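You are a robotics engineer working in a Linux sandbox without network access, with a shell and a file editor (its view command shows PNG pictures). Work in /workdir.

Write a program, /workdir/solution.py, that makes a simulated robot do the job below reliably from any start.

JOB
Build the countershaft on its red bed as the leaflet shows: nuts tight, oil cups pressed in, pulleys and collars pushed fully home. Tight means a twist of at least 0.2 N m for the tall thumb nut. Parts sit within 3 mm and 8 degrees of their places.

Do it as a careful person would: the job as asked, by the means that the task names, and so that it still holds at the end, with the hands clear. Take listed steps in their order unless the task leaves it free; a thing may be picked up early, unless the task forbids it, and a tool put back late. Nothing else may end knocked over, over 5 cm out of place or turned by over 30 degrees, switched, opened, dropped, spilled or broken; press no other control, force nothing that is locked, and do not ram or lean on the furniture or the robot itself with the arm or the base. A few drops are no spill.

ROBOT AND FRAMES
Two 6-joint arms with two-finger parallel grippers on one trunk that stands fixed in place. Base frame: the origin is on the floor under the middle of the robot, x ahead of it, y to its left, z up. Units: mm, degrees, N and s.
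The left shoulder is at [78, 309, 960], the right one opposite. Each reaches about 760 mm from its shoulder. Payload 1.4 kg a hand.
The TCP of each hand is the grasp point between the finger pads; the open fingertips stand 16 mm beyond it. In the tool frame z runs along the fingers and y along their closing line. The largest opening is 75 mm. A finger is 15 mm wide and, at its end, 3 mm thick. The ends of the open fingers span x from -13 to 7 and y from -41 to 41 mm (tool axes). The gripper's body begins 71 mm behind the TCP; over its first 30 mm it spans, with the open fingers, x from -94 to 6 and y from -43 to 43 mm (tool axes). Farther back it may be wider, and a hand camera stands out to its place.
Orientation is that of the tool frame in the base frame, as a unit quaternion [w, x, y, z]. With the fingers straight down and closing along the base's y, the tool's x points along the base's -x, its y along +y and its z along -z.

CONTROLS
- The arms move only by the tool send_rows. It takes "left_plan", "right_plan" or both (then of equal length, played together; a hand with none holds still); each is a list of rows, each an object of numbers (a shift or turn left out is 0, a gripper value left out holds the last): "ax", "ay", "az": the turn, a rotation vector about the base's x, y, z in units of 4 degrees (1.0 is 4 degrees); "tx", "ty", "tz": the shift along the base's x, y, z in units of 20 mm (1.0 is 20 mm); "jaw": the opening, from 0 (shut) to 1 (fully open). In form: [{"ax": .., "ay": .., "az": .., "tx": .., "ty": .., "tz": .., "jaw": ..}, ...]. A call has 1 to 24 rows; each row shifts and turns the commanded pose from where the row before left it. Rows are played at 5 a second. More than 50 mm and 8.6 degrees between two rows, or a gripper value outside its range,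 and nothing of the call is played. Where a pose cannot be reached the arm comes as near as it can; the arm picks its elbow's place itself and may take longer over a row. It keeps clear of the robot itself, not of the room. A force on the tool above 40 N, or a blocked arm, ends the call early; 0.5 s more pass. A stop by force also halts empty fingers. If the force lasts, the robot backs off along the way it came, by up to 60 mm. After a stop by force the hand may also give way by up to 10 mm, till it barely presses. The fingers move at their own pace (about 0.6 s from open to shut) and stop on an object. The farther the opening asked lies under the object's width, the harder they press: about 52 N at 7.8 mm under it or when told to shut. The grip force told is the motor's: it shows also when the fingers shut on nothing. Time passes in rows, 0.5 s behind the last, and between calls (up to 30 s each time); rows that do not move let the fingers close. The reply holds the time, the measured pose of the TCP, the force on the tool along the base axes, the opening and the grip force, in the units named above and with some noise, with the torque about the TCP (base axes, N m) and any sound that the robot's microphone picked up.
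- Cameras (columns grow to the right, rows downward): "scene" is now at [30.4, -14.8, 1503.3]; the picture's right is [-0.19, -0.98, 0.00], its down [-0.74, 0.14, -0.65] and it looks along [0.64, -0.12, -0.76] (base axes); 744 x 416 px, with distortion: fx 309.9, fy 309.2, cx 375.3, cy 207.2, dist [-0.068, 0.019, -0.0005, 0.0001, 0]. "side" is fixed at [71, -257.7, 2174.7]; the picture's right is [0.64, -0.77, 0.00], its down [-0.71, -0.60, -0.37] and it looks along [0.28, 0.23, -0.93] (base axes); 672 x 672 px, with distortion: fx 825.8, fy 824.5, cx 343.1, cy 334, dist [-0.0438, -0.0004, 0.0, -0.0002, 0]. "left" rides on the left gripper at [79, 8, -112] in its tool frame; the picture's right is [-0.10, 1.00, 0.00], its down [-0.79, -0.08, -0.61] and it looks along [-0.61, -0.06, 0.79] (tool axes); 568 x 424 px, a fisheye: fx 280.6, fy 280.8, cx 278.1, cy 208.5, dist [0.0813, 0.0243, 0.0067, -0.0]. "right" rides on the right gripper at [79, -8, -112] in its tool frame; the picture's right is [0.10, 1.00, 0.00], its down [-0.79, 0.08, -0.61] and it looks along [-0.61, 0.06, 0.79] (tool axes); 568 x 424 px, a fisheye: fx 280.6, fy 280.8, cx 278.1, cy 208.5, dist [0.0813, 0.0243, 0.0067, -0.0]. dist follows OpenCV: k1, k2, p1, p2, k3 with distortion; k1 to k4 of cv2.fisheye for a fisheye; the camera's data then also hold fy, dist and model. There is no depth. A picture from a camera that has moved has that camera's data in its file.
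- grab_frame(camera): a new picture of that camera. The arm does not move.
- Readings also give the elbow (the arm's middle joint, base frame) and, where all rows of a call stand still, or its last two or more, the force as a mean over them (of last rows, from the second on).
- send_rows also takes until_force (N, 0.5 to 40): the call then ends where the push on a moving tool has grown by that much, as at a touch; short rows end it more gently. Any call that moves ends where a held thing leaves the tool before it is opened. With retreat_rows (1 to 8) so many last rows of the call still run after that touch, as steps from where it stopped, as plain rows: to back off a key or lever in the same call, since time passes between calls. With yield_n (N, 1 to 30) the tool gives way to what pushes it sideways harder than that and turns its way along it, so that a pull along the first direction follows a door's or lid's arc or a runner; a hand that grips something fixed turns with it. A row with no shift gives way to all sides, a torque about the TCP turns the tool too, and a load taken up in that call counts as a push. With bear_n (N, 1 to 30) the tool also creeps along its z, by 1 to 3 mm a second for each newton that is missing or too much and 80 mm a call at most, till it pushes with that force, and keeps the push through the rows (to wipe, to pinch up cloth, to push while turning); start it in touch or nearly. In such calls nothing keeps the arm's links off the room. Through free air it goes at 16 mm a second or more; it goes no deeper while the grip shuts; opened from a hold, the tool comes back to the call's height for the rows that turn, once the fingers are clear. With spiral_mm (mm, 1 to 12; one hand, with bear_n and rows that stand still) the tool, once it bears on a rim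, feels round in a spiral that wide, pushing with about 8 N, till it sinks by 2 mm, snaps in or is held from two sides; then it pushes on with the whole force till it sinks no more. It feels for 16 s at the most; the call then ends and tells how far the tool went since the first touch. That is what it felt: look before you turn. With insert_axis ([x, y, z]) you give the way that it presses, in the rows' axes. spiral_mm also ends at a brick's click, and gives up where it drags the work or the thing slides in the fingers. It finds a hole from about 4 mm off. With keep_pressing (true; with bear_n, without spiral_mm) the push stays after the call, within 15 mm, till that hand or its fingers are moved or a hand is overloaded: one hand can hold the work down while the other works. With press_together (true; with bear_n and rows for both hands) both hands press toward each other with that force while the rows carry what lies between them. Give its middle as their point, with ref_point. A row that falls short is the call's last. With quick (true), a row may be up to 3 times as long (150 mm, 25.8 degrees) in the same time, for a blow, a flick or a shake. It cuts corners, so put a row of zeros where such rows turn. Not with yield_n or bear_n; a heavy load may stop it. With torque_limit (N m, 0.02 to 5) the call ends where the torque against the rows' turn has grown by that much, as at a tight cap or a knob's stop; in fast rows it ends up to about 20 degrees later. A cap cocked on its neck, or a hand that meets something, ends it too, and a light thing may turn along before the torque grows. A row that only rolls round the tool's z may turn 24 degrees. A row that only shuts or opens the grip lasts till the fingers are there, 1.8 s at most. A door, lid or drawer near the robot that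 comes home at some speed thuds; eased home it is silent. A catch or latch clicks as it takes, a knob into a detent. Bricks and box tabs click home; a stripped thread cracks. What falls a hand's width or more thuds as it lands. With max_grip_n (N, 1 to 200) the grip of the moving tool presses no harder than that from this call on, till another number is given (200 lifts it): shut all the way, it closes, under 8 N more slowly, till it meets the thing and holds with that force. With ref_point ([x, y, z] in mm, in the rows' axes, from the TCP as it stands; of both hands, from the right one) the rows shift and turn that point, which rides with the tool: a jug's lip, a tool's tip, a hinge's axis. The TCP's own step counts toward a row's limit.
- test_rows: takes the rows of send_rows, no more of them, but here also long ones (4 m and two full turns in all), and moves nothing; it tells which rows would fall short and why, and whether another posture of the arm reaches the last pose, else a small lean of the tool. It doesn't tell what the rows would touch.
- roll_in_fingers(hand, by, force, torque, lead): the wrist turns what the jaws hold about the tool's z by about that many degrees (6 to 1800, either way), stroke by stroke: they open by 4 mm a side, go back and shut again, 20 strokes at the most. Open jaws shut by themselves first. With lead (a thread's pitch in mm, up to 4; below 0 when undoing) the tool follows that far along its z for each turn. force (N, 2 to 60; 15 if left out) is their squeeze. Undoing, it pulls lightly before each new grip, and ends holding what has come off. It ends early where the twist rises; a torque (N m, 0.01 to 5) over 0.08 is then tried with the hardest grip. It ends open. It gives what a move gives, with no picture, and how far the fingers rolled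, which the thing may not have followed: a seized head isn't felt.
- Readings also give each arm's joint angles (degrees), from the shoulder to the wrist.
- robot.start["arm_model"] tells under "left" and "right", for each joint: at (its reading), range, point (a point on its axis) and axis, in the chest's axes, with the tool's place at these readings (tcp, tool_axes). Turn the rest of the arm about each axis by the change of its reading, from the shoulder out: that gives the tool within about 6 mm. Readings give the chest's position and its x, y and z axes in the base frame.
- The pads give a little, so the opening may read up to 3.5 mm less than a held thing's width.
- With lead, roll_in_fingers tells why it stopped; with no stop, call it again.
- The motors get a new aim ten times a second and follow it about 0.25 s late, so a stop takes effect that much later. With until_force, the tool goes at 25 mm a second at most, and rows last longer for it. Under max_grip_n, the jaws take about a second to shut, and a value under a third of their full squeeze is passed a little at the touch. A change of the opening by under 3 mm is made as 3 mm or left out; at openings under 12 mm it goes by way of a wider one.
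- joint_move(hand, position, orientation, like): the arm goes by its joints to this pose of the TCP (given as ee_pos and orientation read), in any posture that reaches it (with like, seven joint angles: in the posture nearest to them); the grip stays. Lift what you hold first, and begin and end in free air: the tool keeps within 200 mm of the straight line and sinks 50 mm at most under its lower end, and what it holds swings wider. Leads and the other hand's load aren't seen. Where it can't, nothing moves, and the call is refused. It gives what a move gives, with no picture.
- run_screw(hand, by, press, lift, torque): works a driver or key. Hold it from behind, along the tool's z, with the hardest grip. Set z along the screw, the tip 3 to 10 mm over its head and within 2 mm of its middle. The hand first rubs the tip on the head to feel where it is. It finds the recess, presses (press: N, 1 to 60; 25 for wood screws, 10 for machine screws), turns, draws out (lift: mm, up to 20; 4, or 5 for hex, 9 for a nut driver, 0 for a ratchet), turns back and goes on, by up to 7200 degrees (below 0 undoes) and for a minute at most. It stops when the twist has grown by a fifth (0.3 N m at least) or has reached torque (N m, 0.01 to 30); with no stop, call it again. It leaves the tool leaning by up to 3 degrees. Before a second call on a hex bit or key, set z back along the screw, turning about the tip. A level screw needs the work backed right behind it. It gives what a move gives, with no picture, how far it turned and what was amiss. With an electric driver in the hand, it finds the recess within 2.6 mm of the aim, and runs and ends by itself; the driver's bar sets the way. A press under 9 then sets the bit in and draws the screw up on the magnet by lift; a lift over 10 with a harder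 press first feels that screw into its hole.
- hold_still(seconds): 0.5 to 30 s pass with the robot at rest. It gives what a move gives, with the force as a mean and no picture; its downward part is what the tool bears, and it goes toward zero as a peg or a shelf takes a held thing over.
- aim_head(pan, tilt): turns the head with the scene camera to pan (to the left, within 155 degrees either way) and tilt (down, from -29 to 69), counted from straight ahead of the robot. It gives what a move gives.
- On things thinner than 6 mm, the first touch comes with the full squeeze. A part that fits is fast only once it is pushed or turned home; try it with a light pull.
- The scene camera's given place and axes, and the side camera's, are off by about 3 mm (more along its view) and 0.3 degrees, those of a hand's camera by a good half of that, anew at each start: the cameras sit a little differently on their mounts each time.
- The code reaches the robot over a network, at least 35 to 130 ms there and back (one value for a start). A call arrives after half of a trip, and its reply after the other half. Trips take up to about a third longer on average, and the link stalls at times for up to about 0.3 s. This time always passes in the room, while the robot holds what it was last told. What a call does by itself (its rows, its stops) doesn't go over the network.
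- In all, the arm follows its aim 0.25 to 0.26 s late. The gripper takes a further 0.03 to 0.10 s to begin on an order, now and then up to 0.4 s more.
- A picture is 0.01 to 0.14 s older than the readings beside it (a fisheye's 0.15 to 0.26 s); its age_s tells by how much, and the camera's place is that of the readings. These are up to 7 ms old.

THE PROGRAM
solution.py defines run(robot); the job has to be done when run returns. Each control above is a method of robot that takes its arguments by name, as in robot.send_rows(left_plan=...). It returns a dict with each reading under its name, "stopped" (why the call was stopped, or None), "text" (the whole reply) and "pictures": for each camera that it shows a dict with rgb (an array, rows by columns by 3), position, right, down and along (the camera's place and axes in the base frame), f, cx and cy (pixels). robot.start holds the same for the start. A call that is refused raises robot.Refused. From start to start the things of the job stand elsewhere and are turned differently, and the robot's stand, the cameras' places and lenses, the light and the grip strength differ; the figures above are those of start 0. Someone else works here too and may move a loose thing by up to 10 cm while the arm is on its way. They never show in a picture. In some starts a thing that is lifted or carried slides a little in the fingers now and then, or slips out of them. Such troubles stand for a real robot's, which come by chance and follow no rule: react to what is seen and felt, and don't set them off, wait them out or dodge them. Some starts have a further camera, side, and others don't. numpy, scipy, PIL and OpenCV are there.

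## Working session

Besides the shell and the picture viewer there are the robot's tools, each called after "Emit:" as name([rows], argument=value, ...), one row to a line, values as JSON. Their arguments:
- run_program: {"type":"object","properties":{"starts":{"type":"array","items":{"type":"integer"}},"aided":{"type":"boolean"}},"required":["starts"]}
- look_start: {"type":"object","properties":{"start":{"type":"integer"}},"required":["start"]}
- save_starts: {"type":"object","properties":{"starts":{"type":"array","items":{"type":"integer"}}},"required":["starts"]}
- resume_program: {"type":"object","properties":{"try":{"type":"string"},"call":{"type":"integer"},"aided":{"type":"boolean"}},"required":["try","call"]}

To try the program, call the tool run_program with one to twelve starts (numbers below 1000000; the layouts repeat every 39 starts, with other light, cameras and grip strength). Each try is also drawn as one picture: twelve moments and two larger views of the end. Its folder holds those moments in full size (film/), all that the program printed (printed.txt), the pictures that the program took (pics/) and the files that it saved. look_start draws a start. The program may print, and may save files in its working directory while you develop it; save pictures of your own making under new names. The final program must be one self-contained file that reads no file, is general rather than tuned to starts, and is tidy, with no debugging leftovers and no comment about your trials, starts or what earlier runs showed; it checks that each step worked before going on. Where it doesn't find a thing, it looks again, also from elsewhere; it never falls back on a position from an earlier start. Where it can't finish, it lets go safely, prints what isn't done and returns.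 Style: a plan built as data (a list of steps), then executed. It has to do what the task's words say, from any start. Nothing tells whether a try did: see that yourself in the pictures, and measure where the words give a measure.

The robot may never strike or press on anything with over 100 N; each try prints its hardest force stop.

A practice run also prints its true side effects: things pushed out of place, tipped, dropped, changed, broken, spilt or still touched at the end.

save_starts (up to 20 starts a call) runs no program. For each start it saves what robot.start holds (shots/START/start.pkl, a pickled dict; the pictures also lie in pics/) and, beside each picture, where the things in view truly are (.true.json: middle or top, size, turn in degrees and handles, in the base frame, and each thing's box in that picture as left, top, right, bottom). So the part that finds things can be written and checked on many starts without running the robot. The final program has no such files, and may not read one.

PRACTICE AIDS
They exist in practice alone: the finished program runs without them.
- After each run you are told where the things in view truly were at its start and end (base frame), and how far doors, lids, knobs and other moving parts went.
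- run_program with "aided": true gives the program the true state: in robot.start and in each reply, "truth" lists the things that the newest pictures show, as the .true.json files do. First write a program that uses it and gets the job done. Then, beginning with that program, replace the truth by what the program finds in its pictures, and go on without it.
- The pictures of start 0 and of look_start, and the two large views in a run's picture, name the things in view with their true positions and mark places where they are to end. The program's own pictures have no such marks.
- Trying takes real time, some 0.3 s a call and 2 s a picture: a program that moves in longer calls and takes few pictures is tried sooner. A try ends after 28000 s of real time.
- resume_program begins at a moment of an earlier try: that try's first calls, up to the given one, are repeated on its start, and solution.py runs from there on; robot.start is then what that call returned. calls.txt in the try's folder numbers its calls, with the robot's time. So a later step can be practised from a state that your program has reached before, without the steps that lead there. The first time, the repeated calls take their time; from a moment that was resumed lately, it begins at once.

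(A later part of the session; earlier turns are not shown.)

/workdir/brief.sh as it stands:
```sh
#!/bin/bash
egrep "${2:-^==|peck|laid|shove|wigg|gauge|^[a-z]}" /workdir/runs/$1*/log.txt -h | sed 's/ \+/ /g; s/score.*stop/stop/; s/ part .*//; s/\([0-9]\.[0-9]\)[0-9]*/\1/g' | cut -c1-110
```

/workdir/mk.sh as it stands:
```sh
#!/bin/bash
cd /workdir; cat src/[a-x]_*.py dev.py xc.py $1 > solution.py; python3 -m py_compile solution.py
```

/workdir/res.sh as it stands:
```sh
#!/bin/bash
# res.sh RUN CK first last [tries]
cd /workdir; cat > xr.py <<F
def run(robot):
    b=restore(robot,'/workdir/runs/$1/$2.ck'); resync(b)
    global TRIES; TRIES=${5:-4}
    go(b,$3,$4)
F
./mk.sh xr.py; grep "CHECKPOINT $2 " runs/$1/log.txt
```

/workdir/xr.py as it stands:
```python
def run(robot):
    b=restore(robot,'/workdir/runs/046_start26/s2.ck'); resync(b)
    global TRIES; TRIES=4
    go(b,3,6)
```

Emit:
resume_program(try="046_start26", call=199, aided=true)

```text
start 26: the program ran to its end; ended at 613 s after 183 calls; force stops 0; side effects: none; picture: runs/047_start26/film.png
truly, at the start (base frame, mm): countershaft bed middle [606.0, 48.0, 786.0], turned -82.0 degrees; bearing shell middle [463.0, 216.0, 765.0], turned -92.0 degrees; bearing shell middle [528.0, 214.0, 761.0], turned -92.0 degrees; bearing cap middle [613.0, 211.0, 765.0], turned -92.0 degrees; bearing shell middle [472.0, -153.0, 765.0], turned -90.0 degrees; bearing shell middle [537.0, -153.0, 761.0], turned -90.0 degrees; bearing cap middle [622.0, -154.0, 765.0], turned -90.0 degrees; stepped countershaft middle [463.0, 31.0, 774.0], turned -89.0 degrees; brass spacer ring middle [468.0, 352.0, 765.0], turned -92.0 degrees; vee pulley middle [554.0, 349.0, 781.0], turned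 -92.0 degrees; black stop collar middle [638.0, 346.0, 767.0], turned -92.0 degrees; flanged belt pulley middle [506.0, -289.0, 779.0], turned -90.0 degrees; black stop collar middle [607.0, -289.0, 767.0], turned -90.0 degrees; tall thumb nut middle [466.0, 284.0, 766.0], turned -92.0 degrees; tall thumb nut middle [531.0, 282.0, 766.0], turned -92.0 degrees; oil cup middle [616.0, 278.0, 769.0], turned -92.0 degrees
truly, at the end (base frame, mm): countershaft bed middle [606.0, 48.0, 786.0], turned -82.0 degrees; bearing shell middle [599.0, 103.0, 797.0], turned -82.0 degrees; bearing shell middle [598.0, 106.0, 815.0], turned -82.0 degrees; bearing cap middle [599.0, 103.0, 826.0], turned -82.0 degrees; bearing shell middle [615.0, -6.0, 797.0], turned -82.0 degrees; bearing shell middle [612.0, -6.0, 814.0], turned -82.0 degrees; bearing cap middle [622.0, -154.0, 765.0], turned -90.0 degrees; stepped countershaft middle [606.0, 48.0, 805.0], turned -82.0 degrees; brass spacer ring middle [468.0, 352.0, 765.0], turned -92.0 degrees; vee pulley middle [554.0, 349.0, 781.0], turned -92.0 degrees; black stop collar middle [638.0, 346.0, 767.0], turned -92.0 degrees; flanged belt pulley middle [506.0, -289.0, 779.0], turned -90.0 degrees; black stop collar middle [607.0, -289.0, 767.0], turned -90.0 degrees; tall thumb nut middle [466.0, 284.0, 766.0], turned -92.0 degrees; tall thumb nut middle [531.0, 282.0, 766.0], turned -92.0 degrees; oil cup middle [616.0, 279.0, 769.0], turned -92.0 degrees
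TROUBLE left cap c 241 look 59 the cap is not seated
TROUBLE left cap c 286 look 67 the cap is not seated
TROUBLE left cap c 329 look 75 the cap is not seated
TROUBLE left cap c 380 look 83 the cap is not seated
GAVE UP left cap
end: real 845 cpu 27 calls 382 pics 83 MB 306
```

```bash
cd /workdir && ./brief.sh 047; ./res.sh 046_start26 s2 3 6
```

```text
== left cap left stop None c 201 t 327.7
 peck 1 -10.0 [-0.6 0.2 -0. ]
 laid [ 0.2 -0.1 8.4 0.6 1.1 0.3]
 wiggled 2 [-0.7 0.3 8.4 0.7 1.3 0.6]
 wiggled -2 [-0.4 -0.3 8.4 0.4 1.6 0.3 ]
 wiggled 4 [-1.2 0.3 8.6 0.7 1.7 0.2]
 wiggled -4 [-0.3 -0.3 8.4 0.4 2.0 0.0]
 gauge cap 0.3 0.7 [ 0.2 -0.7 6.6 -5.4 1.4 0.1]
 gauge cap 0.2 0.7 [-0.0 -0.8 7.2 -5.6 1.5 0.2 ]
left cap: the cap is not seated
== left cap left stop None c 246 t 402.1
 peck 1 -10.7 [-0.4 0.5 -0. ]
 laid [ 0.6 -0.0 8.2 0.0 0.6 0.5]
 wiggled 2 [-0.1 1.1 8.2 0.3 0.9 0.4]
 wiggled -2 [-0.2 -0.1 7.8 -0.3 1.2 0.2 ]
 wiggled 4 [-0.4 0.5 7.8 -0.1 1.2 0.2]
 wiggled -4 [-0.0 -0.3 8.0 -0.5 1.4 0.4]
 gauge cap 0.3 0.7 [ 0.2 -0.7 6.5 -5.6 0.6 0.3 ]
 gauge cap 0.2 0.7 [-0.1 -0.7 7.2 -5.8 0.9 0.2]
left cap: the cap is not seated
== left cap left stop None c 291 t 471.5
 peck 1 -13.2 [-0.3 0.2 -0. ]
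 laid [-0.2 -0.2 8.1 0.3 1.2 0.3]
 wiggled 2 [-0.2 0.6 8.2 0.5 1.3 0.5]
 wiggled -2 [-0.5 -0.6 8.2 -0.0 1.8 0.2]
 wiggled 4 [-1.1 0.4 7.9 0.3 2.0 0.3]
 wiggled -4 [-0.0 -0.5 7.8 0.0 2.0 0.1]
 gauge cap 0.2 0.7 [ 0.2 -0.7 6.7 -5.4 1.0 0.2]
 gauge cap 0.2 0.7 [ 0.0 -0.9 7.1 -5.7 1.2 0.3]
left cap: the cap is not seated
== left cap left stop None c 334 t 537.8
 peck 3 -11.4 [-0.9 0.1 0. ]
 laid [-0.8 -0.4 8.2 0.7 1.4 0.2]
 wiggled 2 [-1.3 0.2 8.5 0.9 1.6 0.3]
 wiggled -2 [-1.0 -0.6 8.1 0.2 2.0 0.2]
 wiggled 4 [-1.7 0.1 8.3 0.7 2.0 0.3 ]
 wiggled -4 [-1.1 -0.6 8.3 0.3 2.3 0.1 ]
 gauge cap 0.3 0.7 [ 0.0 -0.6 6.8 -5.3 1.0 0.1]
 gauge cap 0.2 0.7 [-0.2 -0.5 7.4 -5.8 1.2 0.1]
left cap: the cap is not seated
CHECKPOINT s2 call 112 clock 209.7 real 456
```

Emit:
resume_program(try="046_start26", call=112, aided=true)

```text
start 26: the program ran to its end; ended at 359 s after 101 calls; force stops 0; side effects: none; picture: runs/048_start26/film.png
truly, at the start (base frame, mm): countershaft bed middle [606.0, 48.0, 786.0], turned -82.0 degrees; bearing shell middle [463.0, 216.0, 765.0], turned -92.0 degrees; bearing shell middle [528.0, 214.0, 761.0], turned -92.0 degrees; bearing cap middle [613.0, 211.0, 765.0], turned -92.0 degrees; bearing shell middle [472.0, -153.0, 765.0], turned -90.0 degrees; bearing shell middle [537.0, -153.0, 761.0], turned -90.0 degrees; bearing cap middle [622.0, -154.0, 765.0], turned -90.0 degrees; stepped countershaft middle [463.0, 31.0, 774.0], turned -89.0 degrees; brass spacer ring middle [468.0, 352.0, 765.0], turned -92.0 degrees; vee pulley middle [554.0, 349.0, 781.0], turned -92.0 degrees; black stop collar middle [638.0, 346.0, 767.0], turned -92.0 degrees; flanged belt pulley middle [506.0, -289.0, 779.0], turned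 -90.0 degrees; black stop collar middle [607.0, -289.0, 767.0], turned -90.0 degrees; tall thumb nut middle [466.0, 284.0, 766.0], turned -92.0 degrees; tall thumb nut middle [531.0, 282.0, 766.0], turned -92.0 degrees; oil cup middle [616.0, 278.0, 769.0], turned -92.0 degrees
truly, at the end (base frame, mm): countershaft bed middle [606.0, 48.0, 786.0], turned -82.0 degrees; bearing shell middle [599.0, 103.0, 797.0], turned -82.0 degrees; bearing shell middle [599.0, 103.0, 814.0], turned -82.0 degrees; bearing cap middle [599.0, 103.0, 819.0], turned -82.0 degrees; bearing shell middle [614.0, -6.0, 797.0], turned -82.0 degrees; bearing shell middle [614.0, -6.0, 814.0], turned -82.0 degrees; bearing cap middle [622.0, -154.0, 765.0], turned -90.0 degrees; stepped countershaft middle [606.0, 48.0, 805.0], turned -82.0 degrees; brass spacer ring middle [468.0, 352.0, 765.0], turned -92.0 degrees; vee pulley middle [554.0, 349.0, 781.0], turned -92.0 degrees; black stop collar middle [638.0, 346.0, 767.0], turned -92.0 degrees; flanged belt pulley middle [506.0, -289.0, 779.0], turned -90.0 degrees; black stop collar middle [607.0, -289.0, 767.0], turned -90.0 degrees; tall thumb nut middle [466.0, 284.0, 766.0], turned -92.0 degrees; tall thumb nut middle [531.0, 282.0, 766.0], turned -92.0 degrees; oil cup middle [616.0, 278.0, 769.0], turned -92.0 degrees
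end: real 384 cpu 12 calls 213 pics 56 MB 306
```

```bash
cd /workdir && ./brief.sh 048
```

```text
== left upper shell left stop None c 114 t 211.5
 peck 0 -6.5 [-0.1 0.4 -0. ]
 laid [-0.1 1.9 0.1 0.0 0.2 -0.1]
 shove [-0.7 -2.6 -0.9 0.5 0.1 0. ]
 shoved [-0.4 -2.9 -0.7 0.4 0.1 0.0] 40.2
 gauge upper shell 0.6 0.6 [ 0.1 -0.1 0.1 -0.3 -0.7 0.4]
== right upper shell right stop None c 149 t 259.9
 peck 0 -4.8 [-0.4 -0.0 0. ]
 laid [ 0.5 -0.8 0.3 -0.0 0.2 -0.0]
 shove [ 1.1 2.9 0.8 0.1 0.1 -0.5 ]
 shoved [ 1.3 3. 0.9 0.0 0.2 -0.5] 40.2
 gauge upper shell 0.6 0.6 [ 0.1 0.2 0.0 0.1 -1.3 0.6]
== left cap left stop None c 178 t 303.5
 peck 2 -13.8 [-0.4 -0.1 0. ]
 laid [-0.2 0.0 -0.4 0.6 1.4 0.2]
 gauge cap 0.6 0.6 [-0.1 -0.3 0.1 -0.4 -0.3 0.3]
```

```bash
cd /workdir && wc -l src/*.py && cat src/i_steps.py
```

```text
   196 src/a_math.py
   198 src/b_shapes.py
   265 src/c_vision.py
   237 src/d_arm.py
    98 src/e_kinds.py
   210 src/f_world.py
   141 src/g_routes.py
   288 src/h_moves.py
   319 src/i_steps.py
   113 src/j_plan.py
  2065 total


# ---------------------------------------------------------------- the ways to put a part in its place

CLEAR = .52  # the match of a part that is clearly seen
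PITCH, FIRST_TURN = 1.25, 36
SNUG, FIRM = .12, .26  # N m: the twist of a nut that is down and of a tight one, with the arm's own friction on top


class Seat:
    """The place of a step's part. It follows the part that it is on."""

    def __init__(self, bench, step):
        self.base, self.step = bench.placed[step.base], step

    def at(self, out=0.):
        return self.base.T @ pose(out * self.step.out) @ self.step.at

    @property
    def way(self):
        return -self.base.T[:3, :3] @ self.step.out

    @property
    def outward(self):
        """The way along the shaft from its middle to this seat."""
        return np.sign(self.step.at[1, 3]) * self.base.T[:3, 1]

    def offset(self, T):
        """How far out of the seat a pose is, and its shift across the way in."""
        miss = T[:3, 3] - self.at()[:3, 3]
        return -miss @ self.way, miss - (miss @ self.way) * self.way

    def moves(self):
        """Where else the hand has to bring the part, from where it lets go of it."""
        end = self.at(self.step.rest)
        return [T @ inv(end) for T in (self.at(self.step.rim + 20), end @ turn(z=-FIRST_TURN * (self.step.kind == 'nut')))]


def sight(bench, seat, thing, expected=0., right=lambda T: True, shifts=(0,)):
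    """The best fit for a part on the way into its seat. If it is not clearly seen or does not seem right, it is
    looked at from elsewhere too."""
    arm, point = bench.busy, seat.at(expected)[:3, 3]
    close = bool(arm) and norm(arm.tool[:3, 3] - point) < 75 and arm.opening > 15
    sightings = []
    for view in (None, (160, 25, 0), (170, 35, -35))[not close:]:
        picture = survey(bench, point, *view) if view else bench.look(arm)
        guesses = [Thing(thing.kind, seat.at(out) @ turn(y=lean)) for out in (expected, *np.arange(0, seat.step.rim + 2))
                   for lean in (0, -8, 8, -16, 16)[:5 if 'shell' in thing.kind else 1]]
        for guess in guesses:
            guess.loosen((.4, .8, .6, 1, 2, 1), guess.T)
        blockers = bench.blockers(picture, thing)
        there = refine(guesses[0], [(picture, blockers)])
        other = seek(picture, guesses, grid([0], shifts, [0], [0], [0], [0]), blockers)[0]
        sightings.append(other if other.match > there.match + .03 else there)
        print('  gauge', thing.kind, round(there.match, 2), round(other.match, 2), untwist(inv(seat.at()) @ sightings[-1].T))  #D
        if sightings[-1].match > CLEAR and right(sightings[-1].T):
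            return sightings[-1]
    return max(sightings, key=lambda t: t.match)


def gauge(bench, seat, expected=0., right=lambda T: True):
    """Looks at a part that was put on its seat, and tells how far out of it it stands."""
    thing = bench.placed[seat.step.name]
    best = sight(bench, seat, thing, expected, right)
    if best.match < .42:
        bench.lose(thing)
        raise Trouble(f'the {thing.kind} is not in its place')
    thing.T = best.T
    thing.loosen(.1)
    return seat.offset(thing.T)[0]


def recover(bench, seat):
    """Looks for what is missing or in doubt. A part that got lost near its seat may have stayed on it."""
    kind = seat.step.kind
    if missing(bench)[kind] and (bench.doubtful is None or norm(bench.doubtful[:2] - seat.at()[:2, 3]) < 90):
        thing = sight(bench, seat, Thing(kind, seat.at()), shifts=range(-15, 16) if seat.step.finish is check_seated else [0])
        if thing.match > CLEAR:
            thing.loosen(.1)
            bench.things.append(thing)
            bench.placed[seat.step.name] = thing
    search(bench)


def sink(arm, seat):
    """Lowers the held part, which is past its seat's rim, till it bears; tells how far out of the seat it stays."""
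    out = seat.offset(arm.carried)[0]
    if out > 2:
        arm.move(shift(z=-out) @ arm.tool, pace=6, free=False)
    arm.press(-6 * UP, arm.carried[:3, 3], start=arm.eased)
    print('  laid', untwist(inv(seat.at()) @ arm.carried))  #D
    return seat.offset(arm.carried)[0]


def lay(bench, arm, seat):
    """Lays a lower shell or the shaft in its seat."""
    peck(bench, arm, seat)
    sink(arm, seat)
    let_go(bench, arm, 12)
    withdraw(arm)


def lay_upper_shell(bench, arm, seat):
    """Lays a shell on the shaft, clear of its shoulder, and shoves it to the middle with the outer finger."""
    peck(bench, arm, seat, 1.5 * seat.outward)
    sink(arm, seat)
    let_go(bench, arm, 12)
    inward = pose(-2 * seat.outward) @ seat.at(.5) @ inv(arm.grip)
    if seat.offset(arm.carried)[1] @ seat.outward > 3.5:  # the inner finger has opened against the shoulder
        arm.move(shift(z=6) @ arm.tool, shift(z=6) @ inward, pace=6, free=False)
    arm.reach(inward, (0, 0, TIP), 1.3, 1.3)
    arm.send([arm.eased] * 3)
    bench.look(arm)
    print('  shove', untwist(inv(seat.at()) @ arm.carried))  #D
    arm.jaws(arm.width + 2 * abs(seat.offset(arm.carried)[1] @ seat.outward) + .5)
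    print('  shoved', untwist(inv(seat.at()) @ arm.carried), arm.opening)  #D
    arm.jaws(arm.width + 14)
    withdraw(arm)


def lay_cap(bench, arm, seat):
    """Lowers a cap over its studs. If it lands on a flange of the shell, it comes down anew, borne to either side."""
    peck(bench, arm, seat)
    out = sink(arm, seat)
    for force in (2, -2, 4, -4):
        if out > 3:
            arm.move(shift(z=3) @ arm.tool, pace=6, free=False)
            start, point = arm.eased, arm.carried[:3, 3]
            arm.press(force * seat.outward, point, (.5, 1, 1), start)
            arm.press(-6 * UP, point)
            out = seat.offset(arm.carried)[0]
            print('  wiggled', force, untwist(inv(seat.at()) @ arm.carried))  #D
    let_go(bench, arm, 12)
    withdraw(arm)


def check_seated(bench, seat):
    def seated(T):
        miss = untwist(inv(seat.at()) @ T)
        return norm(miss[:3] * (1, 1 + ('shell' in thing.kind), 1)) < 2.4 and norm(miss[3:]) < 10

    thing = bench.placed[seat.step.name]
    gauge(bench, seat, right=seated)
    if not seated(thing.T):
        bench.unseat(thing)
        raise Trouble(f'the {thing.kind} is not seated')


def swing(arm, centre, hold, first, last, opening=None):
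    """Sets the fingers, and takes the hand round the upright axis of a pose, from one angle to another."""
    angles = np.linspace(first, last, 2 + int(abs(first - last) / 7.6))
    orders = arm.lead(arm.trace(centre @ turn(z=a) @ hold for a in angles))
    arm.send([arm.eased] * 2 * (opening is not None) + orders, [None, opening])


def straddle(arm, goal, fix):
    """Comes down round a nut's head, anew if the arm stops too far off. Corrects the aim's fix; gives the height missed."""
    for attempt in range(8):
        if attempt:
            arm.move(shift(z=12) @ goal, pace=12, free=False)
        arm.move(pose(fix) @ goal, pace=6, free=False)
        miss = gap(goal, arm.tool)[:3]
        print('    straddle', miss, fix)  #D
        fix -= .4 * miss.clip(-5, 5)
        if np.abs(miss).max() < 2.5 + .2 * attempt:
            return miss[2]
    raise Trouble('the fingers do not come round the nut')


def start_thread(bench, arm, seat):
    """Sets a nut on its stud and gives it a first turn."""
    peck(bench, arm, seat)
    arm.load, end = -4., seat.at(seat.step.rest)
    arm.move(*(end @ turn(z=-a) @ inv(arm.grip) for a in np.linspace(0, FIRST_TURN, 5)[1:]), pace=45, free=False)
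    let_go(bench, arm)
    bench.placed[seat.step.name].T = seat.at(seat.step.rest - .3)
    withdraw(arm)


def widest_sweep(bench, seat):
    """The hand and the hold on a nut's head that can swing farthest round it, and the ends of that swing."""
    angles, sweeps = np.arange(-120, 121, 6), []
    for arm, tilt in itertools.product(bench.arms.values(), range(20, 63, 3)):
        hold = pinch((3, 0, 17.3 + tilt / 8), aim(tilt))
        scores = rate(bench, arm, seat.at() @ about('z', angles) @ hold, 36, 1.5, [shift(z=30)], bench.placed[seat.step.name])
        runs, count = ndimage.label(scores > -2.5)
        for run in range(1, count + 1):
            low, high = angles[runs == run][[0, -1]]
            middle, half = (low + high) / 2, min((high - low) / 2, 60)
            if half >= 12:
                sweeps.append((2 * half - tilt + 25 * (arm is bench.busy), arm, hold, middle + half, middle - half))
    if not sweeps:
        raise Trouble('there is no room to turn the nut')
    return max(sweeps, key=lambda sweep: sweep[0])[1:]


def tighten(bench, seat):
    """Turns a nut down stroke by stroke, and on until it resists so that it slips in the hardest grip."""
    nut, rest = bench.placed[seat.step.name], seat.step.rest
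    arm, hold, first, last = widest_sweep(bench, seat)
    print('  sweep', arm.hand, np.degrees(np.arccos(-hold[2, 2])).round(), first, last)  #D
    out, lead, fix, firm = seat.offset(nut.T)[0], PITCH * (first - last) / 360, np.zeros(3), 0
    travel(bench, arm, seat.at(out + 12) @ turn(z=first) @ hold, 36)
    for _ in range(16 + int(2 / lead)):
        out = gauge(bench, seat, out)
        if out > rest + 2.5:
            bench.unseat(nut)
            raise Trouble('the nut is not on its stud')
        strokes = int(min(out - .3, 2) / lead)
        for _ in range(max(strokes, 1)):
            level = max(out - 2, 0)
            level += straddle(arm, seat.at(level) @ turn(z=first) @ hold, fix)
            arm.load, snug = -2. * (out > rest - 1.5), 0
            for a, b in itertools.pairwise(np.linspace(first, last, 2 + int((first - last) / 13) * (strokes < 1))):
                swing(arm, seat.at(level), hold, a, b, 0 if a == first else None)
                torque = arm.reply[arm.hand + '_torque'][2] * (strokes < 1)
                snug, firm = snug + (torque > SNUG or snug > 0), firm + (torque > FIRM)
                print('   twist', arm.reply[arm.hand + '_torque'], arm.opening)  #D
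                if snug == 3:  # in a longer slip the fingers would wander off the head
                    break
            out, arm.load = max(out - lead, 0), 0.
            swing(arm, seat.at(level + 12), hold, b, first, 36)
        nut.T = seat.at(out)
        if firm >= 3:
            break
    withdraw(arm)
    if gauge(bench, seat) > 1 or firm < 3:
        raise Trouble('the nut is not tight')


def pokes(kind):
    """The opening, and poses in a part's frame with their costs, that put the fingertips on its outer face."""
    radius, face, top = SHAPES[kind].corners.max(0)
    if kind == 'oil cup':
        return 0, [(tilt / 10, shift(z=top) @ aim(tilt, yaw) @ shift(-6.5, 0, -TIP)) for tilt, yaw in grid(range(10, 61, 5), range(-60, 61, 15))]
    leans = [(lean, 180, 6.5) for lean in (10, 20, 30, 40)] + [(lean, 0, -6.5) for lean in (50, 60)]
    return min(radius + 7.5, 30), [(abs(round_) / 20 + (lean == 10), shift(y=face) @ turn(y=round_) @ aim(lean, -90, roll) @ shift(-edge, 0, -TIP))
                                   for round_ in range(-90, 91, 10) for lean, roll, edge in leans]


def push(bench, seat, out, force):
    """Pushes a part home with the fingertips."""
    thing, way, arms = bench.placed[seat.step.name], seat.way, list(bench.arms.values())
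    opening, options = pokes(thing.kind)
    costs, poses = map(np.array, zip(*options))
    scores = np.array([rate(bench, arm, seat.at() @ poses, opening, 1, [pose(-(out + 10) * way)], thing) - costs for arm in arms])
    if scores.max() == NEVER:
        raise Trouble(f'no hand can push the {thing.kind}')
    arm, poke = arms[scores.max(1).argmax()], poses[scores.max(0).argmax()]
    print('  push', arm.hand, scores.max().round(1), (seat.at() @ poke)[:3, :3].T.ravel(), out)  #D
    travel(bench, arm, seat.at(out + 10) @ poke @ shift(z=-30), opening)
    bench.look(arm)
    arm.move(seat.at(out + 10) @ poke, pace=12, free=False)
    arm.reach(seat.at(out + 4) @ poke, (0, 0, TIP), upright=1.5)
    arm.move(seat.at() @ poke, pace=8, free=False)
    arm.press(force * way, apply(arm.tool, (0, 0, TIP)))
    print('  pushed', untwist(inv(seat.at()) @ arm.tool @ inv(poke)), arm.reply[arm.hand + '_force'])  #D
    arm.send([(arm.order + arm.q) / 2, arm.q])
    thing.T, clear = seat.at(), pose(-8 * way) @ arm.tool
    arm.move(clear, clear @ shift(z=-30), pace=12, free=False)
    survey(bench, thing.middle, 160, 25, arm=arm)


def set_cup(bench, arm, seat):
    """Sets an oil cup in its hole and presses till it snaps in."""
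    peck(bench, arm, seat, force=2)
    start = arm.eased
    for force in (10, 15, 20, 25, 29):
        if not bench.heard_snap(seat.at()):
            arm.press(-force * UP, arm.carried[:3, 3], (.85, 1, 1, 1), start)
            print('  press', force, untwist(inv(seat.at()) @ arm.carried), arm.reply[arm.hand + '_force'])  #D
    arm.send([(arm.order + arm.q) / 2, arm.q])
    let_go(bench, arm)
    withdraw(arm)


def check_cup(bench, seat):
    """Presses on the cup's lid unless it was heard to snap in and is seen to be down."""
    out = gauge(bench, seat)
    for force in (25, 30):
        if out > 1.5 or not bench.heard_snap(seat.at()):
            push(bench, seat, max(out, 0), force)
            out = gauge(bench, seat)
    if out > 1.5:
        raise Trouble('the oil cup is not pressed in')


def slide_on(bench, arm, seat):
    """Threads a ring on the shaft and slides it in as far as the fingers have room."""
    peck(bench, arm, seat, depth=5.2)
    points, berth = hand_points(arm.opening + 7)
    poses = np.array([seat.at(out) @ inv(arm.grip) for out in np.arange(seat.offset(arm.carried)[0], -9, -.5).clip(0)])
    count = np.cumprod(((bench.distance(apply(poses, points)) - berth).min(1) > 1) & (arm.body.ease(poses) > NEVER)).sum()
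    if count > 2:
        arm.move(poses[count - 1], pace=8, free=False)
    safe = seat.step.rim - arm.held.shape.corners[:, 1].max() - 4
    for force in (5, 10):
        if seat.offset(arm.carried)[0] > safe:
            arm.press(force * seat.way, arm.carried[:3, 3])
    print('  slid', count / 2, untwist(inv(seat.at(seat.step.rim)) @ arm.carried), arm.order - arm.q)  #D
    if seat.offset(arm.carried)[0] > safe:
        bench.unseat(arm.held)
        arm.move(seat.at(seat.step.rim + 12) @ inv(arm.grip), pace=8, free=False)
        raise Trouble(f'the {arm.held.kind} sticks on the end of the shaft')
    let_go(bench, arm, 7)
    withdraw(arm)


def push_home(bench, seat):
    """Pushes a ring till it is seen to be home and goes no farther. The shaft gives way by its end play."""
    out = gauge(bench, seat, seat.offset(bench.placed[seat.step.name].T)[0])
    for force in (10, 13, 16, 20):
        seat.base.loosen((.1, 1, .1, .05, 0, .05), seat.base.T)
        push(bench, seat, max(out, 0), force)
        before, out = out, gauge(bench, seat)
        seat.base.loosen(.1)
        if out < -.5 or before - .6 < out < 1.2:
            return
    raise Trouble(f'the {seat.step.kind} is not home')
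```

```bash
cd /workdir && cat src/j_plan.py && cat res.sh mk.sh final.sh x8.py
```

```text
# ---------------------------------------------------------------- the plan

# A part's seat is the pose `at` in the frame of its base. It comes in from the side `out`, meets the seat's rim
# at `rim`, and the hand has to bring it as near as `rest`. `put` does that; `finish` does the rest and checks it.
Step = collections.namedtuple('Step', 'name kind base at out rim rest put finish')
STACKS = {'left': ('spacer', 'vee pulley', 'collar'), 'right': ('flanged pulley', 'collar')}
TRIES = 8


def bearing_steps(kind, rim, put, axes=LEVEL):
    return [Step(f'{side} {kind}', kind, 'bed', shift(0, s * PEDESTAL, AXIS) @ axes, UP, rim, 0, put, check_seated)
            for side, s in SIDES.items()]


def nut_step(side, row, x):
    at = shift(x, SIDES[side] * PEDESTAL, AXIS + EAR)
    return Step(f'{side} {row} nut', 'nut', 'bed', at, UP, STUD_TOP - AXIS - EAR, 7.4, start_thread, tighten)


def cup_step(side):
    return Step(f'{side} oil cup', 'oil cup', f'{side} cap', shift(z=CAP_TOP - 7), UP, 7, 0, set_cup, check_cup)


def ring_step(side, kind):
    widths = [round(np.ptp(SHAPES[k].corners[:, 1]) + .3) for k in STACKS[side][:STACKS[side].index(kind) + 1]]
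    at = turn(z=90 - 90 * SIDES[side]) @ shift(y=SHOULDER + sum(widths) - widths[-1] / 2)
    rim = SHAFT_END - SHOULDER - sum(widths[:-1])
    return Step(f'{side} {kind}', kind, 'shaft', at, at[:3, 1], rim, rim - 8, slide_on, push_home)


PLAN = [
    *bearing_steps('lower shell', 10.2, lay),
    Step('shaft', 'shaft', 'bed', shift(z=AXIS - .6), UP, 7, 0, lay, check_seated),
    *bearing_steps('upper shell', 6.3, lay_upper_shell, turn(y=180)),
    *bearing_steps('cap', STUD_TOP - AXIS, lay_cap),
    *(nut_step(side, row, x) for side in SIDES for row, x in (('rear', STUD), ('front', -STUD))),
    *(cup_step(side) for side in SIDES),
    ring_step('left', 'spacer'),
    ring_step('left', 'vee pulley'),
    ring_step('right', 'flanged pulley'),
    ring_step('left', 'collar'),
    ring_step('right', 'collar'),
]


def perform(bench, step, whim):
    seat = Seat(bench, step)
    for _ in range(6):
        if step.name not in bench.placed and (bench.doubtful is not None or not bench.loose(step.kind)):
            recover(bench, seat)
        if step.name in bench.placed:
            return step.finish(bench, seat)
        route = choose_route(bench, seat, whim)
        print('==', step.name, route.arm.hand, 'score %.1f' % route.score, route.thing.middle, 'z', (route.start @ route.hold.T)[:3, 2], (seat.at() @ route.hold.T)[:3, 2], 'stop', None if route.stop is None else route.stop[:3, 3], 'c', bench.robot.n, 't', bench.robot.clock)  #D
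        take(bench, route)
        if route.stop is None:
            step.put(bench, route.arm, seat)
        else:
            set_down(bench, route.arm, route.stop)
    raise Trouble(f'the {step.kind} does not come to lie so that it can be fitted')


def clear_hand(bench):
    """Gets the hand that is at work empty and clear. A part on its way goes back, or else to a free spot; one that
    is stuck stays where it is."""
    arm, thing = bench.busy, bench.busy.held
    if thing is None:
        arm.load = 0.
        arm.jaws(arm.opening + 10)
    elif thing in bench.placed.values() and not arm.emptied:
        let_go(bench, arm)
    else:
        if not arm.emptied:
            thing.T, hold = arm.carried, Hold(0, arm.opening, inv(arm.grip))
            back = rate(bench, arm, arm.source[None] @ hold.T, arm.opening + TIGHT, 0)[0] > NEVER and arm.source[2, 3] < BENCH + AXIS - 10
            with contextlib.suppress(Blocked):
                return set_down(bench, arm, arm.source if back else resting_place(bench, arm, thing, hold))
        let_go(bench, arm)
        bench.lose(thing)
    withdraw(arm)


def persist(bench, name, action):
    """Does an action, and after a trouble clears the hand, checks the furniture and tries anew."""
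    for attempt in range(TRIES):
        try:
            if attempt and bench.busy:
                clear_hand(bench)
            if attempt:
                follow_furniture(bench)
            action(attempt)
            return True
        except (Trouble, bench.robot.Refused) as trouble:
            print(f'{name}: {trouble}')
            dev_trouble(bench, name, trouble)  #D
    return False


def leave(bench):
    if bench.busy and (bench.busy.held or bench.busy.opening < OPEN / 2):
        clear_hand(bench)
    park(bench)


def run(robot):
    bench, todo = Bench(robot), list(PLAN)
    if persist(bench, 'taking stock', lambda attempt: take_stock(bench)):
        while todo and persist(bench, todo[0].name, lambda attempt: perform(bench, todo[0], attempt)):
            todo.pop(0)
    persist(bench, 'clearing the hands', lambda attempt: leave(bench))
    print('Not done: ' + ', '.join(step.name for step in todo) if todo else 'The countershaft is built.')
#!/bin/bash
# res.sh RUN CK first last [tries]
cd /workdir; cat > xr.py <<F
def run(robot):
    b=restore(robot,'/workdir/runs/$1/$2.ck'); resync(b)
    global TRIES; TRIES=${5:-4}
    go(b,$3,$4)
F
./mk.sh xr.py; grep "CHECKPOINT $2 " runs/$1/log.txt
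#!/bin/bash
cd /workdir; cat src/[a-x]_*.py dev.py xc.py $1 > solution.py; python3 -m py_compile solution.py
#!/bin/bash
cd /workdir; cat src/[a-x]_*.py | grep -v '#D$' > solution.py; python3 -m py_compile solution.py; wc -l solution.py
def run(robot): go(setup(robot))
```

```bash
cd /workdir && cat src/h_moves.py
```

```text
# ---------------------------------------------------------------- moving about and looking round

# How a tray is looked at: how far ahead and outward of its middle, from how far, and the tool's tilt and yaw.
TRAY_VIEWS = ((-20, 0, 260, 20, 30), (45, 0, 260, 30, 0), (20, 40, 250, 25, -30), (-60, 40, 230, 25, -30))


def bulk(arm, opening):
    """Points on the hand and on what it holds."""
    return np.vstack([hand_points(opening)[0]] + ([apply(arm.grip, arm.held.shape.points)] if arm.held else []))


def uncovered(bench, T, points):
    """The nearest pose, back along the fingers, in which no point of the hand is under the shaft or what is on it."""
    roof = Relief([t for t in bench.placed.values() if KINDS[t.kind].twins is WHEEL], 5)
    poses = np.array([T @ shift(z=-back) for back in range(0, 101, 10)])
    swept = apply(poses, points)
    return poses[((roof.under(swept) > BENCH) & (swept[..., 2] < BENCH + AXIS - 10)).any(1).argmin()]


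def travel(bench, arm, goal, opening=None):
    """Goes up, across over everything, and down to a pose. The other arm makes way first."""
    if bench.busy not in (None, arm):
        park(bench)
    bench.busy, points = arm, bulk(arm, max(arm.opening, opening or 0))
    arm.recentre()
    start, end = uncovered(bench, arm.tool, points), uncovered(bench, goal, points)
    if apart(arm.tool, start) > 5:
        arm.move(start, pace=12, free=False)
    relief, floor = Relief(bench.things + bench.holders, 6), BENCH + 70 * bool(missing(bench))
    count, pace = 3 + int(apart(start, end) / 8), 16 if arm.held else 35
    poses = np.array([arm.body.at(q) for q in np.linspace(arm.joints, arm.posture(end), count)])
    swept = apply(poses, points)
    clear = (poses[:, 2, 3] + (relief.under(swept).clip(floor) - swept[..., 2]).max(1)).max() + 14
    poses[:, 2, 3] = np.maximum(clear, np.linspace(poses[0, 2, 3], end[2, 3], count))
    if clear > arm.tool[2, 3] + 5:
        arm.move(poses[0], pace=25)
    if apart(poses[-1], goal) > 5:
        arm.move(*poses[1:], pace=pace, opening=opening)
        arm.move(end, goal, pace=25)
    else:
        arm.move(*poses[1:-1], goal, pace=pace, opening=opening)


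def parking(arm):
    return shift(390, 420 * arm.side, 930) @ aim(15)


def park(bench):
    if bench.busy:
        travel(bench, bench.busy, parking(bench.busy))
        bench.busy = None


def survey(bench, point, distance=210, tilt=0, aside=0, arm=None):
    """Looks at a point past the open fingers, as nearly from the distance and the direction given as will do."""
    arm = arm or bench.arms['left' if point[1] > bench.placed['bed'].middle[1] else 'right']
    yaw = np.degrees(np.arctan2(*(point - arm.chain.points[0])[1::-1])) / 2
    options = grid(range(0, 61, 5), range(-60, 61, 10), range(0, 81, 20))
    poses = np.array([shift(*point) @ aim(t, yaw + a) @ shift(.3 * (distance + d) - 79, 0, 112 - .95 * (distance + d))
                      for t, a, d in options])
    scores = rate(bench, arm, poses, OPEN, 12) - np.abs(options - (tilt, aside * arm.side, 0)) @ (.1, .05, .05)
    scores[poses[:, 2, 3] < BENCH + 100 * bool(missing(bench))] = NEVER
    travel(bench, arm, poses[scores.argmax()], OPEN)
    return bench.glance(arm)[0]


def missing(bench):
    """How many parts of each kind are not accounted for."""
    known = bench.things + [arm.held for arm in bench.arms.values() if arm.held]
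    return collections.Counter(step.kind for step in PLAN) - collections.Counter(t.kind for t in known)


def furniture(bench):
    """The bed, the trays and the shaft's rest as the head's camera shows them, and its picture."""
    park(bench)
    for pan, tilt in ((0, 54), (12, 48), (-12, 60)):
        bench.robot.aim_head(pan=pan, tilt=tilt)
        scene, picture = Scene(), Picture(bench.robot.grab_frame(camera='scene')['pictures']['scene'])
        for kind, count in FURNITURE.items():
            scene.identify([picture], {kind: count})
        if len(scene.things) == sum(FURNITURE.values()):
            break
    return scene, picture


def settle(bench, pictures):
    """Moves the trays and the rest to where some nearer pictures show them best."""
    changes = grid(range(-10, 11), range(-45, 46), [0], [0], [0], np.arange(-4.5, 5, 1.5))
    for _ in range(2):
        for piece in bench.all('rest', 'tray'):
            views = [(p, bench.blockers(p, piece)) for p in pictures if norm(p.T[:3, 3] - piece.middle) < 420]
            guesses = [piece] + [seek(picture, [piece], changes, blockers)[0] for picture, blockers in views]
            piece.T = max((refine(guess, views) for guess in guesses), key=lambda t: t.match).T
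        for picture in pictures:
            fit(picture, bench.things, [], CAMERA)


def take_stock(bench):
    """Finds the furniture from the head, and then, from the hands, the parts as they are laid out on it."""
    for arm in bench.arms.values():
        arm.jump(parking(arm))
    bench.things, bench.holders, pictures = furniture(bench)[0].things, [], []
    if not bench.all('bed'):
        raise Trouble('the bed is not in sight')
    bed = bench.placed['bed'] = bench.all('bed')[0]
    bed.T = max(bed.T @ HALF_TURN, key=lambda T: T[0, 0])
    for arm in bench.arms.values():
        arm.trained, overviews = False, []
        front = np.mean([t.middle for t in bench.all('rest', 'bed') + bench.all('rest')], 0) * (1, 1, 0) + BENCH * UP
        for point, distance, tilt in ((bed.middle + (0, 90 * arm.side, -40), 300, 20), (front, 250, 25)):
            overviews.append(survey(bench, point, distance, tilt, -10, arm))
            arm.trained |= overviews[-1].match > 0
        if not arm.trained:
            raise Trouble(f'the {arm.hand} hand does not see what the head saw')
        settle(bench, [p for p in overviews if p.match])
        pictures.append(overviews[-1])
        for tray, (x, y, *view) in itertools.product(bench.all('tray'), TRAY_VIEWS):
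            if (tray.middle - bed.middle)[1] * arm.side > 0:
                pictures.append(survey(bench, tray.middle + (x, y * arm.side, 0), *view, arm))
    pictures = [p for p in pictures if p.match]
    for thing in bench.identify(pictures, missing(bench)):
        if thing.holder:
            below = Relief(bench.all(*FURNITURE)).under(thing.middle)
            bench.holders.append(Thing(thing.holder, shift(*thing.middle[:2], below) @ turn(z=heading(thing.T))))
    for picture in pictures:
        fit(picture, bench.near(picture.T[:3, 3], 330), [], CAMERA)
    for thing in bench.things:
        thing.loosen(STILL)
    if missing(bench):
        search(bench)


def follow_furniture(bench):
    """Checks from the head whether a piece of furniture was moved, and takes along what is on it."""
    scene, picture = furniture(bench)
    for piece in bench.all(*FURNITURE):
        found = min(scene.all(piece.kind), key=lambda t: norm(t.middle - piece.middle), default=piece)
        T = min(found.T @ HALF_TURN, key=lambda T: angle_between(T, piece.T))
        change = gap(piece.T, T)
        print('  furniture', piece.kind, change.round(1))  #D
        if (12 < norm(change[:3]) or 12 < abs(change[5])) and norm(change[:3]) < 160:
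            if not Scene().evidence([picture], piece) > Scene().evidence([picture], found) - .25:
                move, size = T @ inv(piece.T), piece.shape.corners.max(0)[:2]
                riders = [t for t in bench.things + bench.holders if (np.abs(apply(inv(piece.T), t.middle)[:2]) < size).all()]
                for thing in set(riders + list(bench.placed.values()) * (piece.kind == 'bed')):
                    thing.T = move @ thing.T


def search(bench):
    """Checks the loose parts round the place that is in doubt, and looks farther afield for any that are missing.
    After a search in vain, less evidence will do."""
    first = bench.placed['bed'].middle if bench.doubtful is None else bench.doubtful
    spots = grid((450, 560, 670), range(-360, 481, 120), [BENCH])
    for point in [np.r_[first[:2], BENCH + 20], *spots[np.argsort(norm(spots - first))]]:
        picture = survey(bench, point, 230)
        for thing in bench.loose() * bool(picture.match):
            if norm(thing.middle - point) < 150 and bench.evidence([picture], thing) < .9:
                print('  gone', thing.kind, thing.middle, bench.evidence([picture], thing))  #D
                bench.lose(thing)
        hints = bench.candidates(picture, missing(bench), True)
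        for aside in (35, -35):
            if hints and missing(bench):
                second = survey(bench, hints[0].middle, 200, 35, aside, bench.busy)
                for thing in bench.identify([picture, second], missing(bench), True):
                    thing.loosen(STILL)
                    hints = [t for t in hints if norm(t.middle - thing.middle) > 25]
        if not missing(bench):
            break
    bench.doubtful, bench.sure = None, max(bench.sure - .05, .9) if missing(bench) else SURE


# ---------------------------------------------------------------- taking and placing

def take(bench, route):
    """Grips a thing and lifts it a little."""
    arm, thing, hold = route.arm, route.thing, route.hold
    thing.T = route.start
    thing.loosen(STILL)
    travel(bench, arm, thing.T @ hold.T @ shift(z=-35), hold.width + route.spare)
    picture = bench.look(arm)
    thing.loosen((1, 1, .1, .2, .2, 1.5))
    blockers, span = bench.blockers(picture, thing), np.arange(-7, 7.1)
    there = refine(thing, [(picture, blockers)])
    aside = seek(picture, [thing], grid(span, span, [0], [0], [0], range(-12, 13, 3)), blockers)[0]
    print('  found', round(there.match, 2), gap(thing.T, there.T).round(1), round(aside.match, 2), gap(thing.T, aside.T).round(1))  #D
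    if max(there.match, aside.match) > .4:
        thing.T = aside.T if aside.match > there.match + .05 else there.T
    elif len(picture.outline(*picture.solid(thing), blockers)[0]) > 25:
        bench.lose(thing)
        raise Trouble(f'the {thing.kind} is no longer where it was')
    thing.loosen((.4, .4, .1, .1, .1, .5))
    arm.move(thing.T @ hold.T @ shift(z=-2.5), pace=12, free=False)
    bench.look(arm)
    arm.reach(thing.T @ hold.T, across=1.5, upright=1)
    print('  take', thing.kind, gap(arm.tool, thing.T @ hold.T).round(1), 'c', bench.robot.n)  #D
    arm.jaws(0)
    thing.loosen(STILL)
    bare = bench.glance(arm)[1]
    bench.lose(thing)
    if arm.opening < 4 or route.stop is None and abs(arm.opening + 1 - hold.width) > 2.5:
        raise Trouble(f'the fingers missed the {thing.kind}')
    pads = shift(z=PAD)
    off = untwist(inv(arm.tool @ pads) @ thing.T @ hold.T @ pads)
    print('  opening', arm.opening, arm.reply[arm.hand + '_finger_force'], 'off', off.round(1))  #D
    arm.grip = pads @ twist(off * (1, 0, 1, 0, 1, 0)) @ inv(hold.T @ pads)
    arm.held, arm.width, arm.source, arm.load, bench.doubtful = thing, arm.opening, thing.T, KINDS[thing.kind].weight, None
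    bench.check_grip(arm, bare, (.7, .2, .1, .2, .3, .2))
    clear = uncovered(bench, arm.tool, bulk(arm, arm.opening))
    arm.move(clear, shift(z=30) @ clear, pace=12, free=False)
    bench.look(arm, (.2, .15, .7, .3, 1.5, .3))


def let_go(bench, arm, spare=10):
    thing, arm.held, arm.load = arm.held, None, 0.
    thing.T = arm.carried
    thing.loosen(STILL)
    bench.things.append(thing)
    arm.jaws(arm.opening + spare)


def withdraw(arm):
    """Draws the fingers back the way that they point, or else upward."""
    goals = arm.tool @ shift(z=-35), shift(z=35) @ arm.tool
    arm.move(max(goals, key=lambda T: arm.body.ease(T) > NEVER), pace=12, free=False)


def set_down(bench, arm, T):
    """Lowers the held thing to a pose and lets go. How it then lies is in doubt."""
    travel(bench, arm, shift(z=12) @ T @ inv(arm.grip))
    bench.glance(arm)
    arm.reach(shift(z=3) @ T @ inv(arm.grip), arm.grip[:3, 3])
    arm.move(T @ inv(arm.grip), pace=6, free=False)
    arm.press(-2 * UP, arm.carried[:3, 3], (.5, 1, 1))
    bench.doubtful = T[:3, 3]
    let_go(bench, arm)
    withdraw(arm)


def peck(bench, arm, seat, aside=0., depth=3.2, force=3., tries=16):
    """Brings the held thing in past its rim by a depth. No joint turns back within a stroke, so strokes repeat well,
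    and each is corrected by where the last one ended. After misses they spread out round the aim."""
    def joints(out, across=0.):
        return arm.posture(pose(aside + across) @ seat.at(out) @ inv(arm.grip))

    def offset():
        out, across = seat.offset(arm.carried)
        return out - rim, across - aside

    rim, way = seat.step.rim, seat.way
    sense = np.where(joints(rim - 3) < joints(rim + 3), -1, 1)
    plane = np.array([unit(np.cross(way, [1, 0, 0])), unit(np.cross(way, np.cross(way, [1, 0, 0])))])
    fix, misses = np.zeros(3), 0
    for attempt in range(tries):
        near = joints(rim + 4, fix)
        far = near - sense * np.maximum(sense * (near - joints(rim + 16, fix)), .8)
        if attempt:
            back = shift(*(-way * max(9 - offset()[0], 1))) @ arm.tool
            arm.move(back, arm.body.at(far), pace=12, free=False)
        else:
            travel(bench, arm, arm.body.at(far))
        if not attempt or misses % 3 == 2:
            bench.look(arm, odds=max(1.45 - .06 * misses, 1.1))
            if rate(bench, arm, seat.at(seat.step.rest + 1.5)[None] @ inv(arm.grip), arm.opening, 0)[0] == NEVER:
                raise Trouble(f'the {arm.held.kind} has shifted too far in the fingers')
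        target = .5 * np.sqrt(max(misses - 1, 0)) * np.array([np.cos(2.4 * misses), np.sin(2.4 * misses)]) @ plane
        near = joints(rim + 4, fix + target)
        lead = arm.lead([near - sense, near])[0] - near
        arm.send([far + (near - far) * share + lead for share in (.25, .5, .7, .85, .95, 1, 1)])
        out, across = offset()
        print('  air %.1f' % out, across, target)  #D
        if norm(across - target) < 1.1 + .1 * attempt:
            arm.send([q + lead for q in np.linspace(near, joints(rim + 4 - out - depth / 2, fix + target), 4)[1:]])
            start, point = arm.order, arm.carried[:3, 3]
            arm.press(force * way, point)
            if offset()[0] > -depth - .8:
                arm.press(force * way, point, (1.3, 1.6, 2, 2, 1), start)
            bench.look(arm)
            out, touch = offset()
            print('  peck', attempt, round(out, 1), touch, 'part', gap(seat.at(), arm.carried))  #D
            if out < -depth:
                bench.placed[seat.step.name] = arm.held
                return
            across, misses = (across + touch) / 2, misses + 1
        fix -= .8 * (across - target)
    arm.move(shift(*(-12 * way)) @ arm.tool, pace=12, free=False)
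    raise Trouble(f'the {arm.held.kind} does not go in')
```

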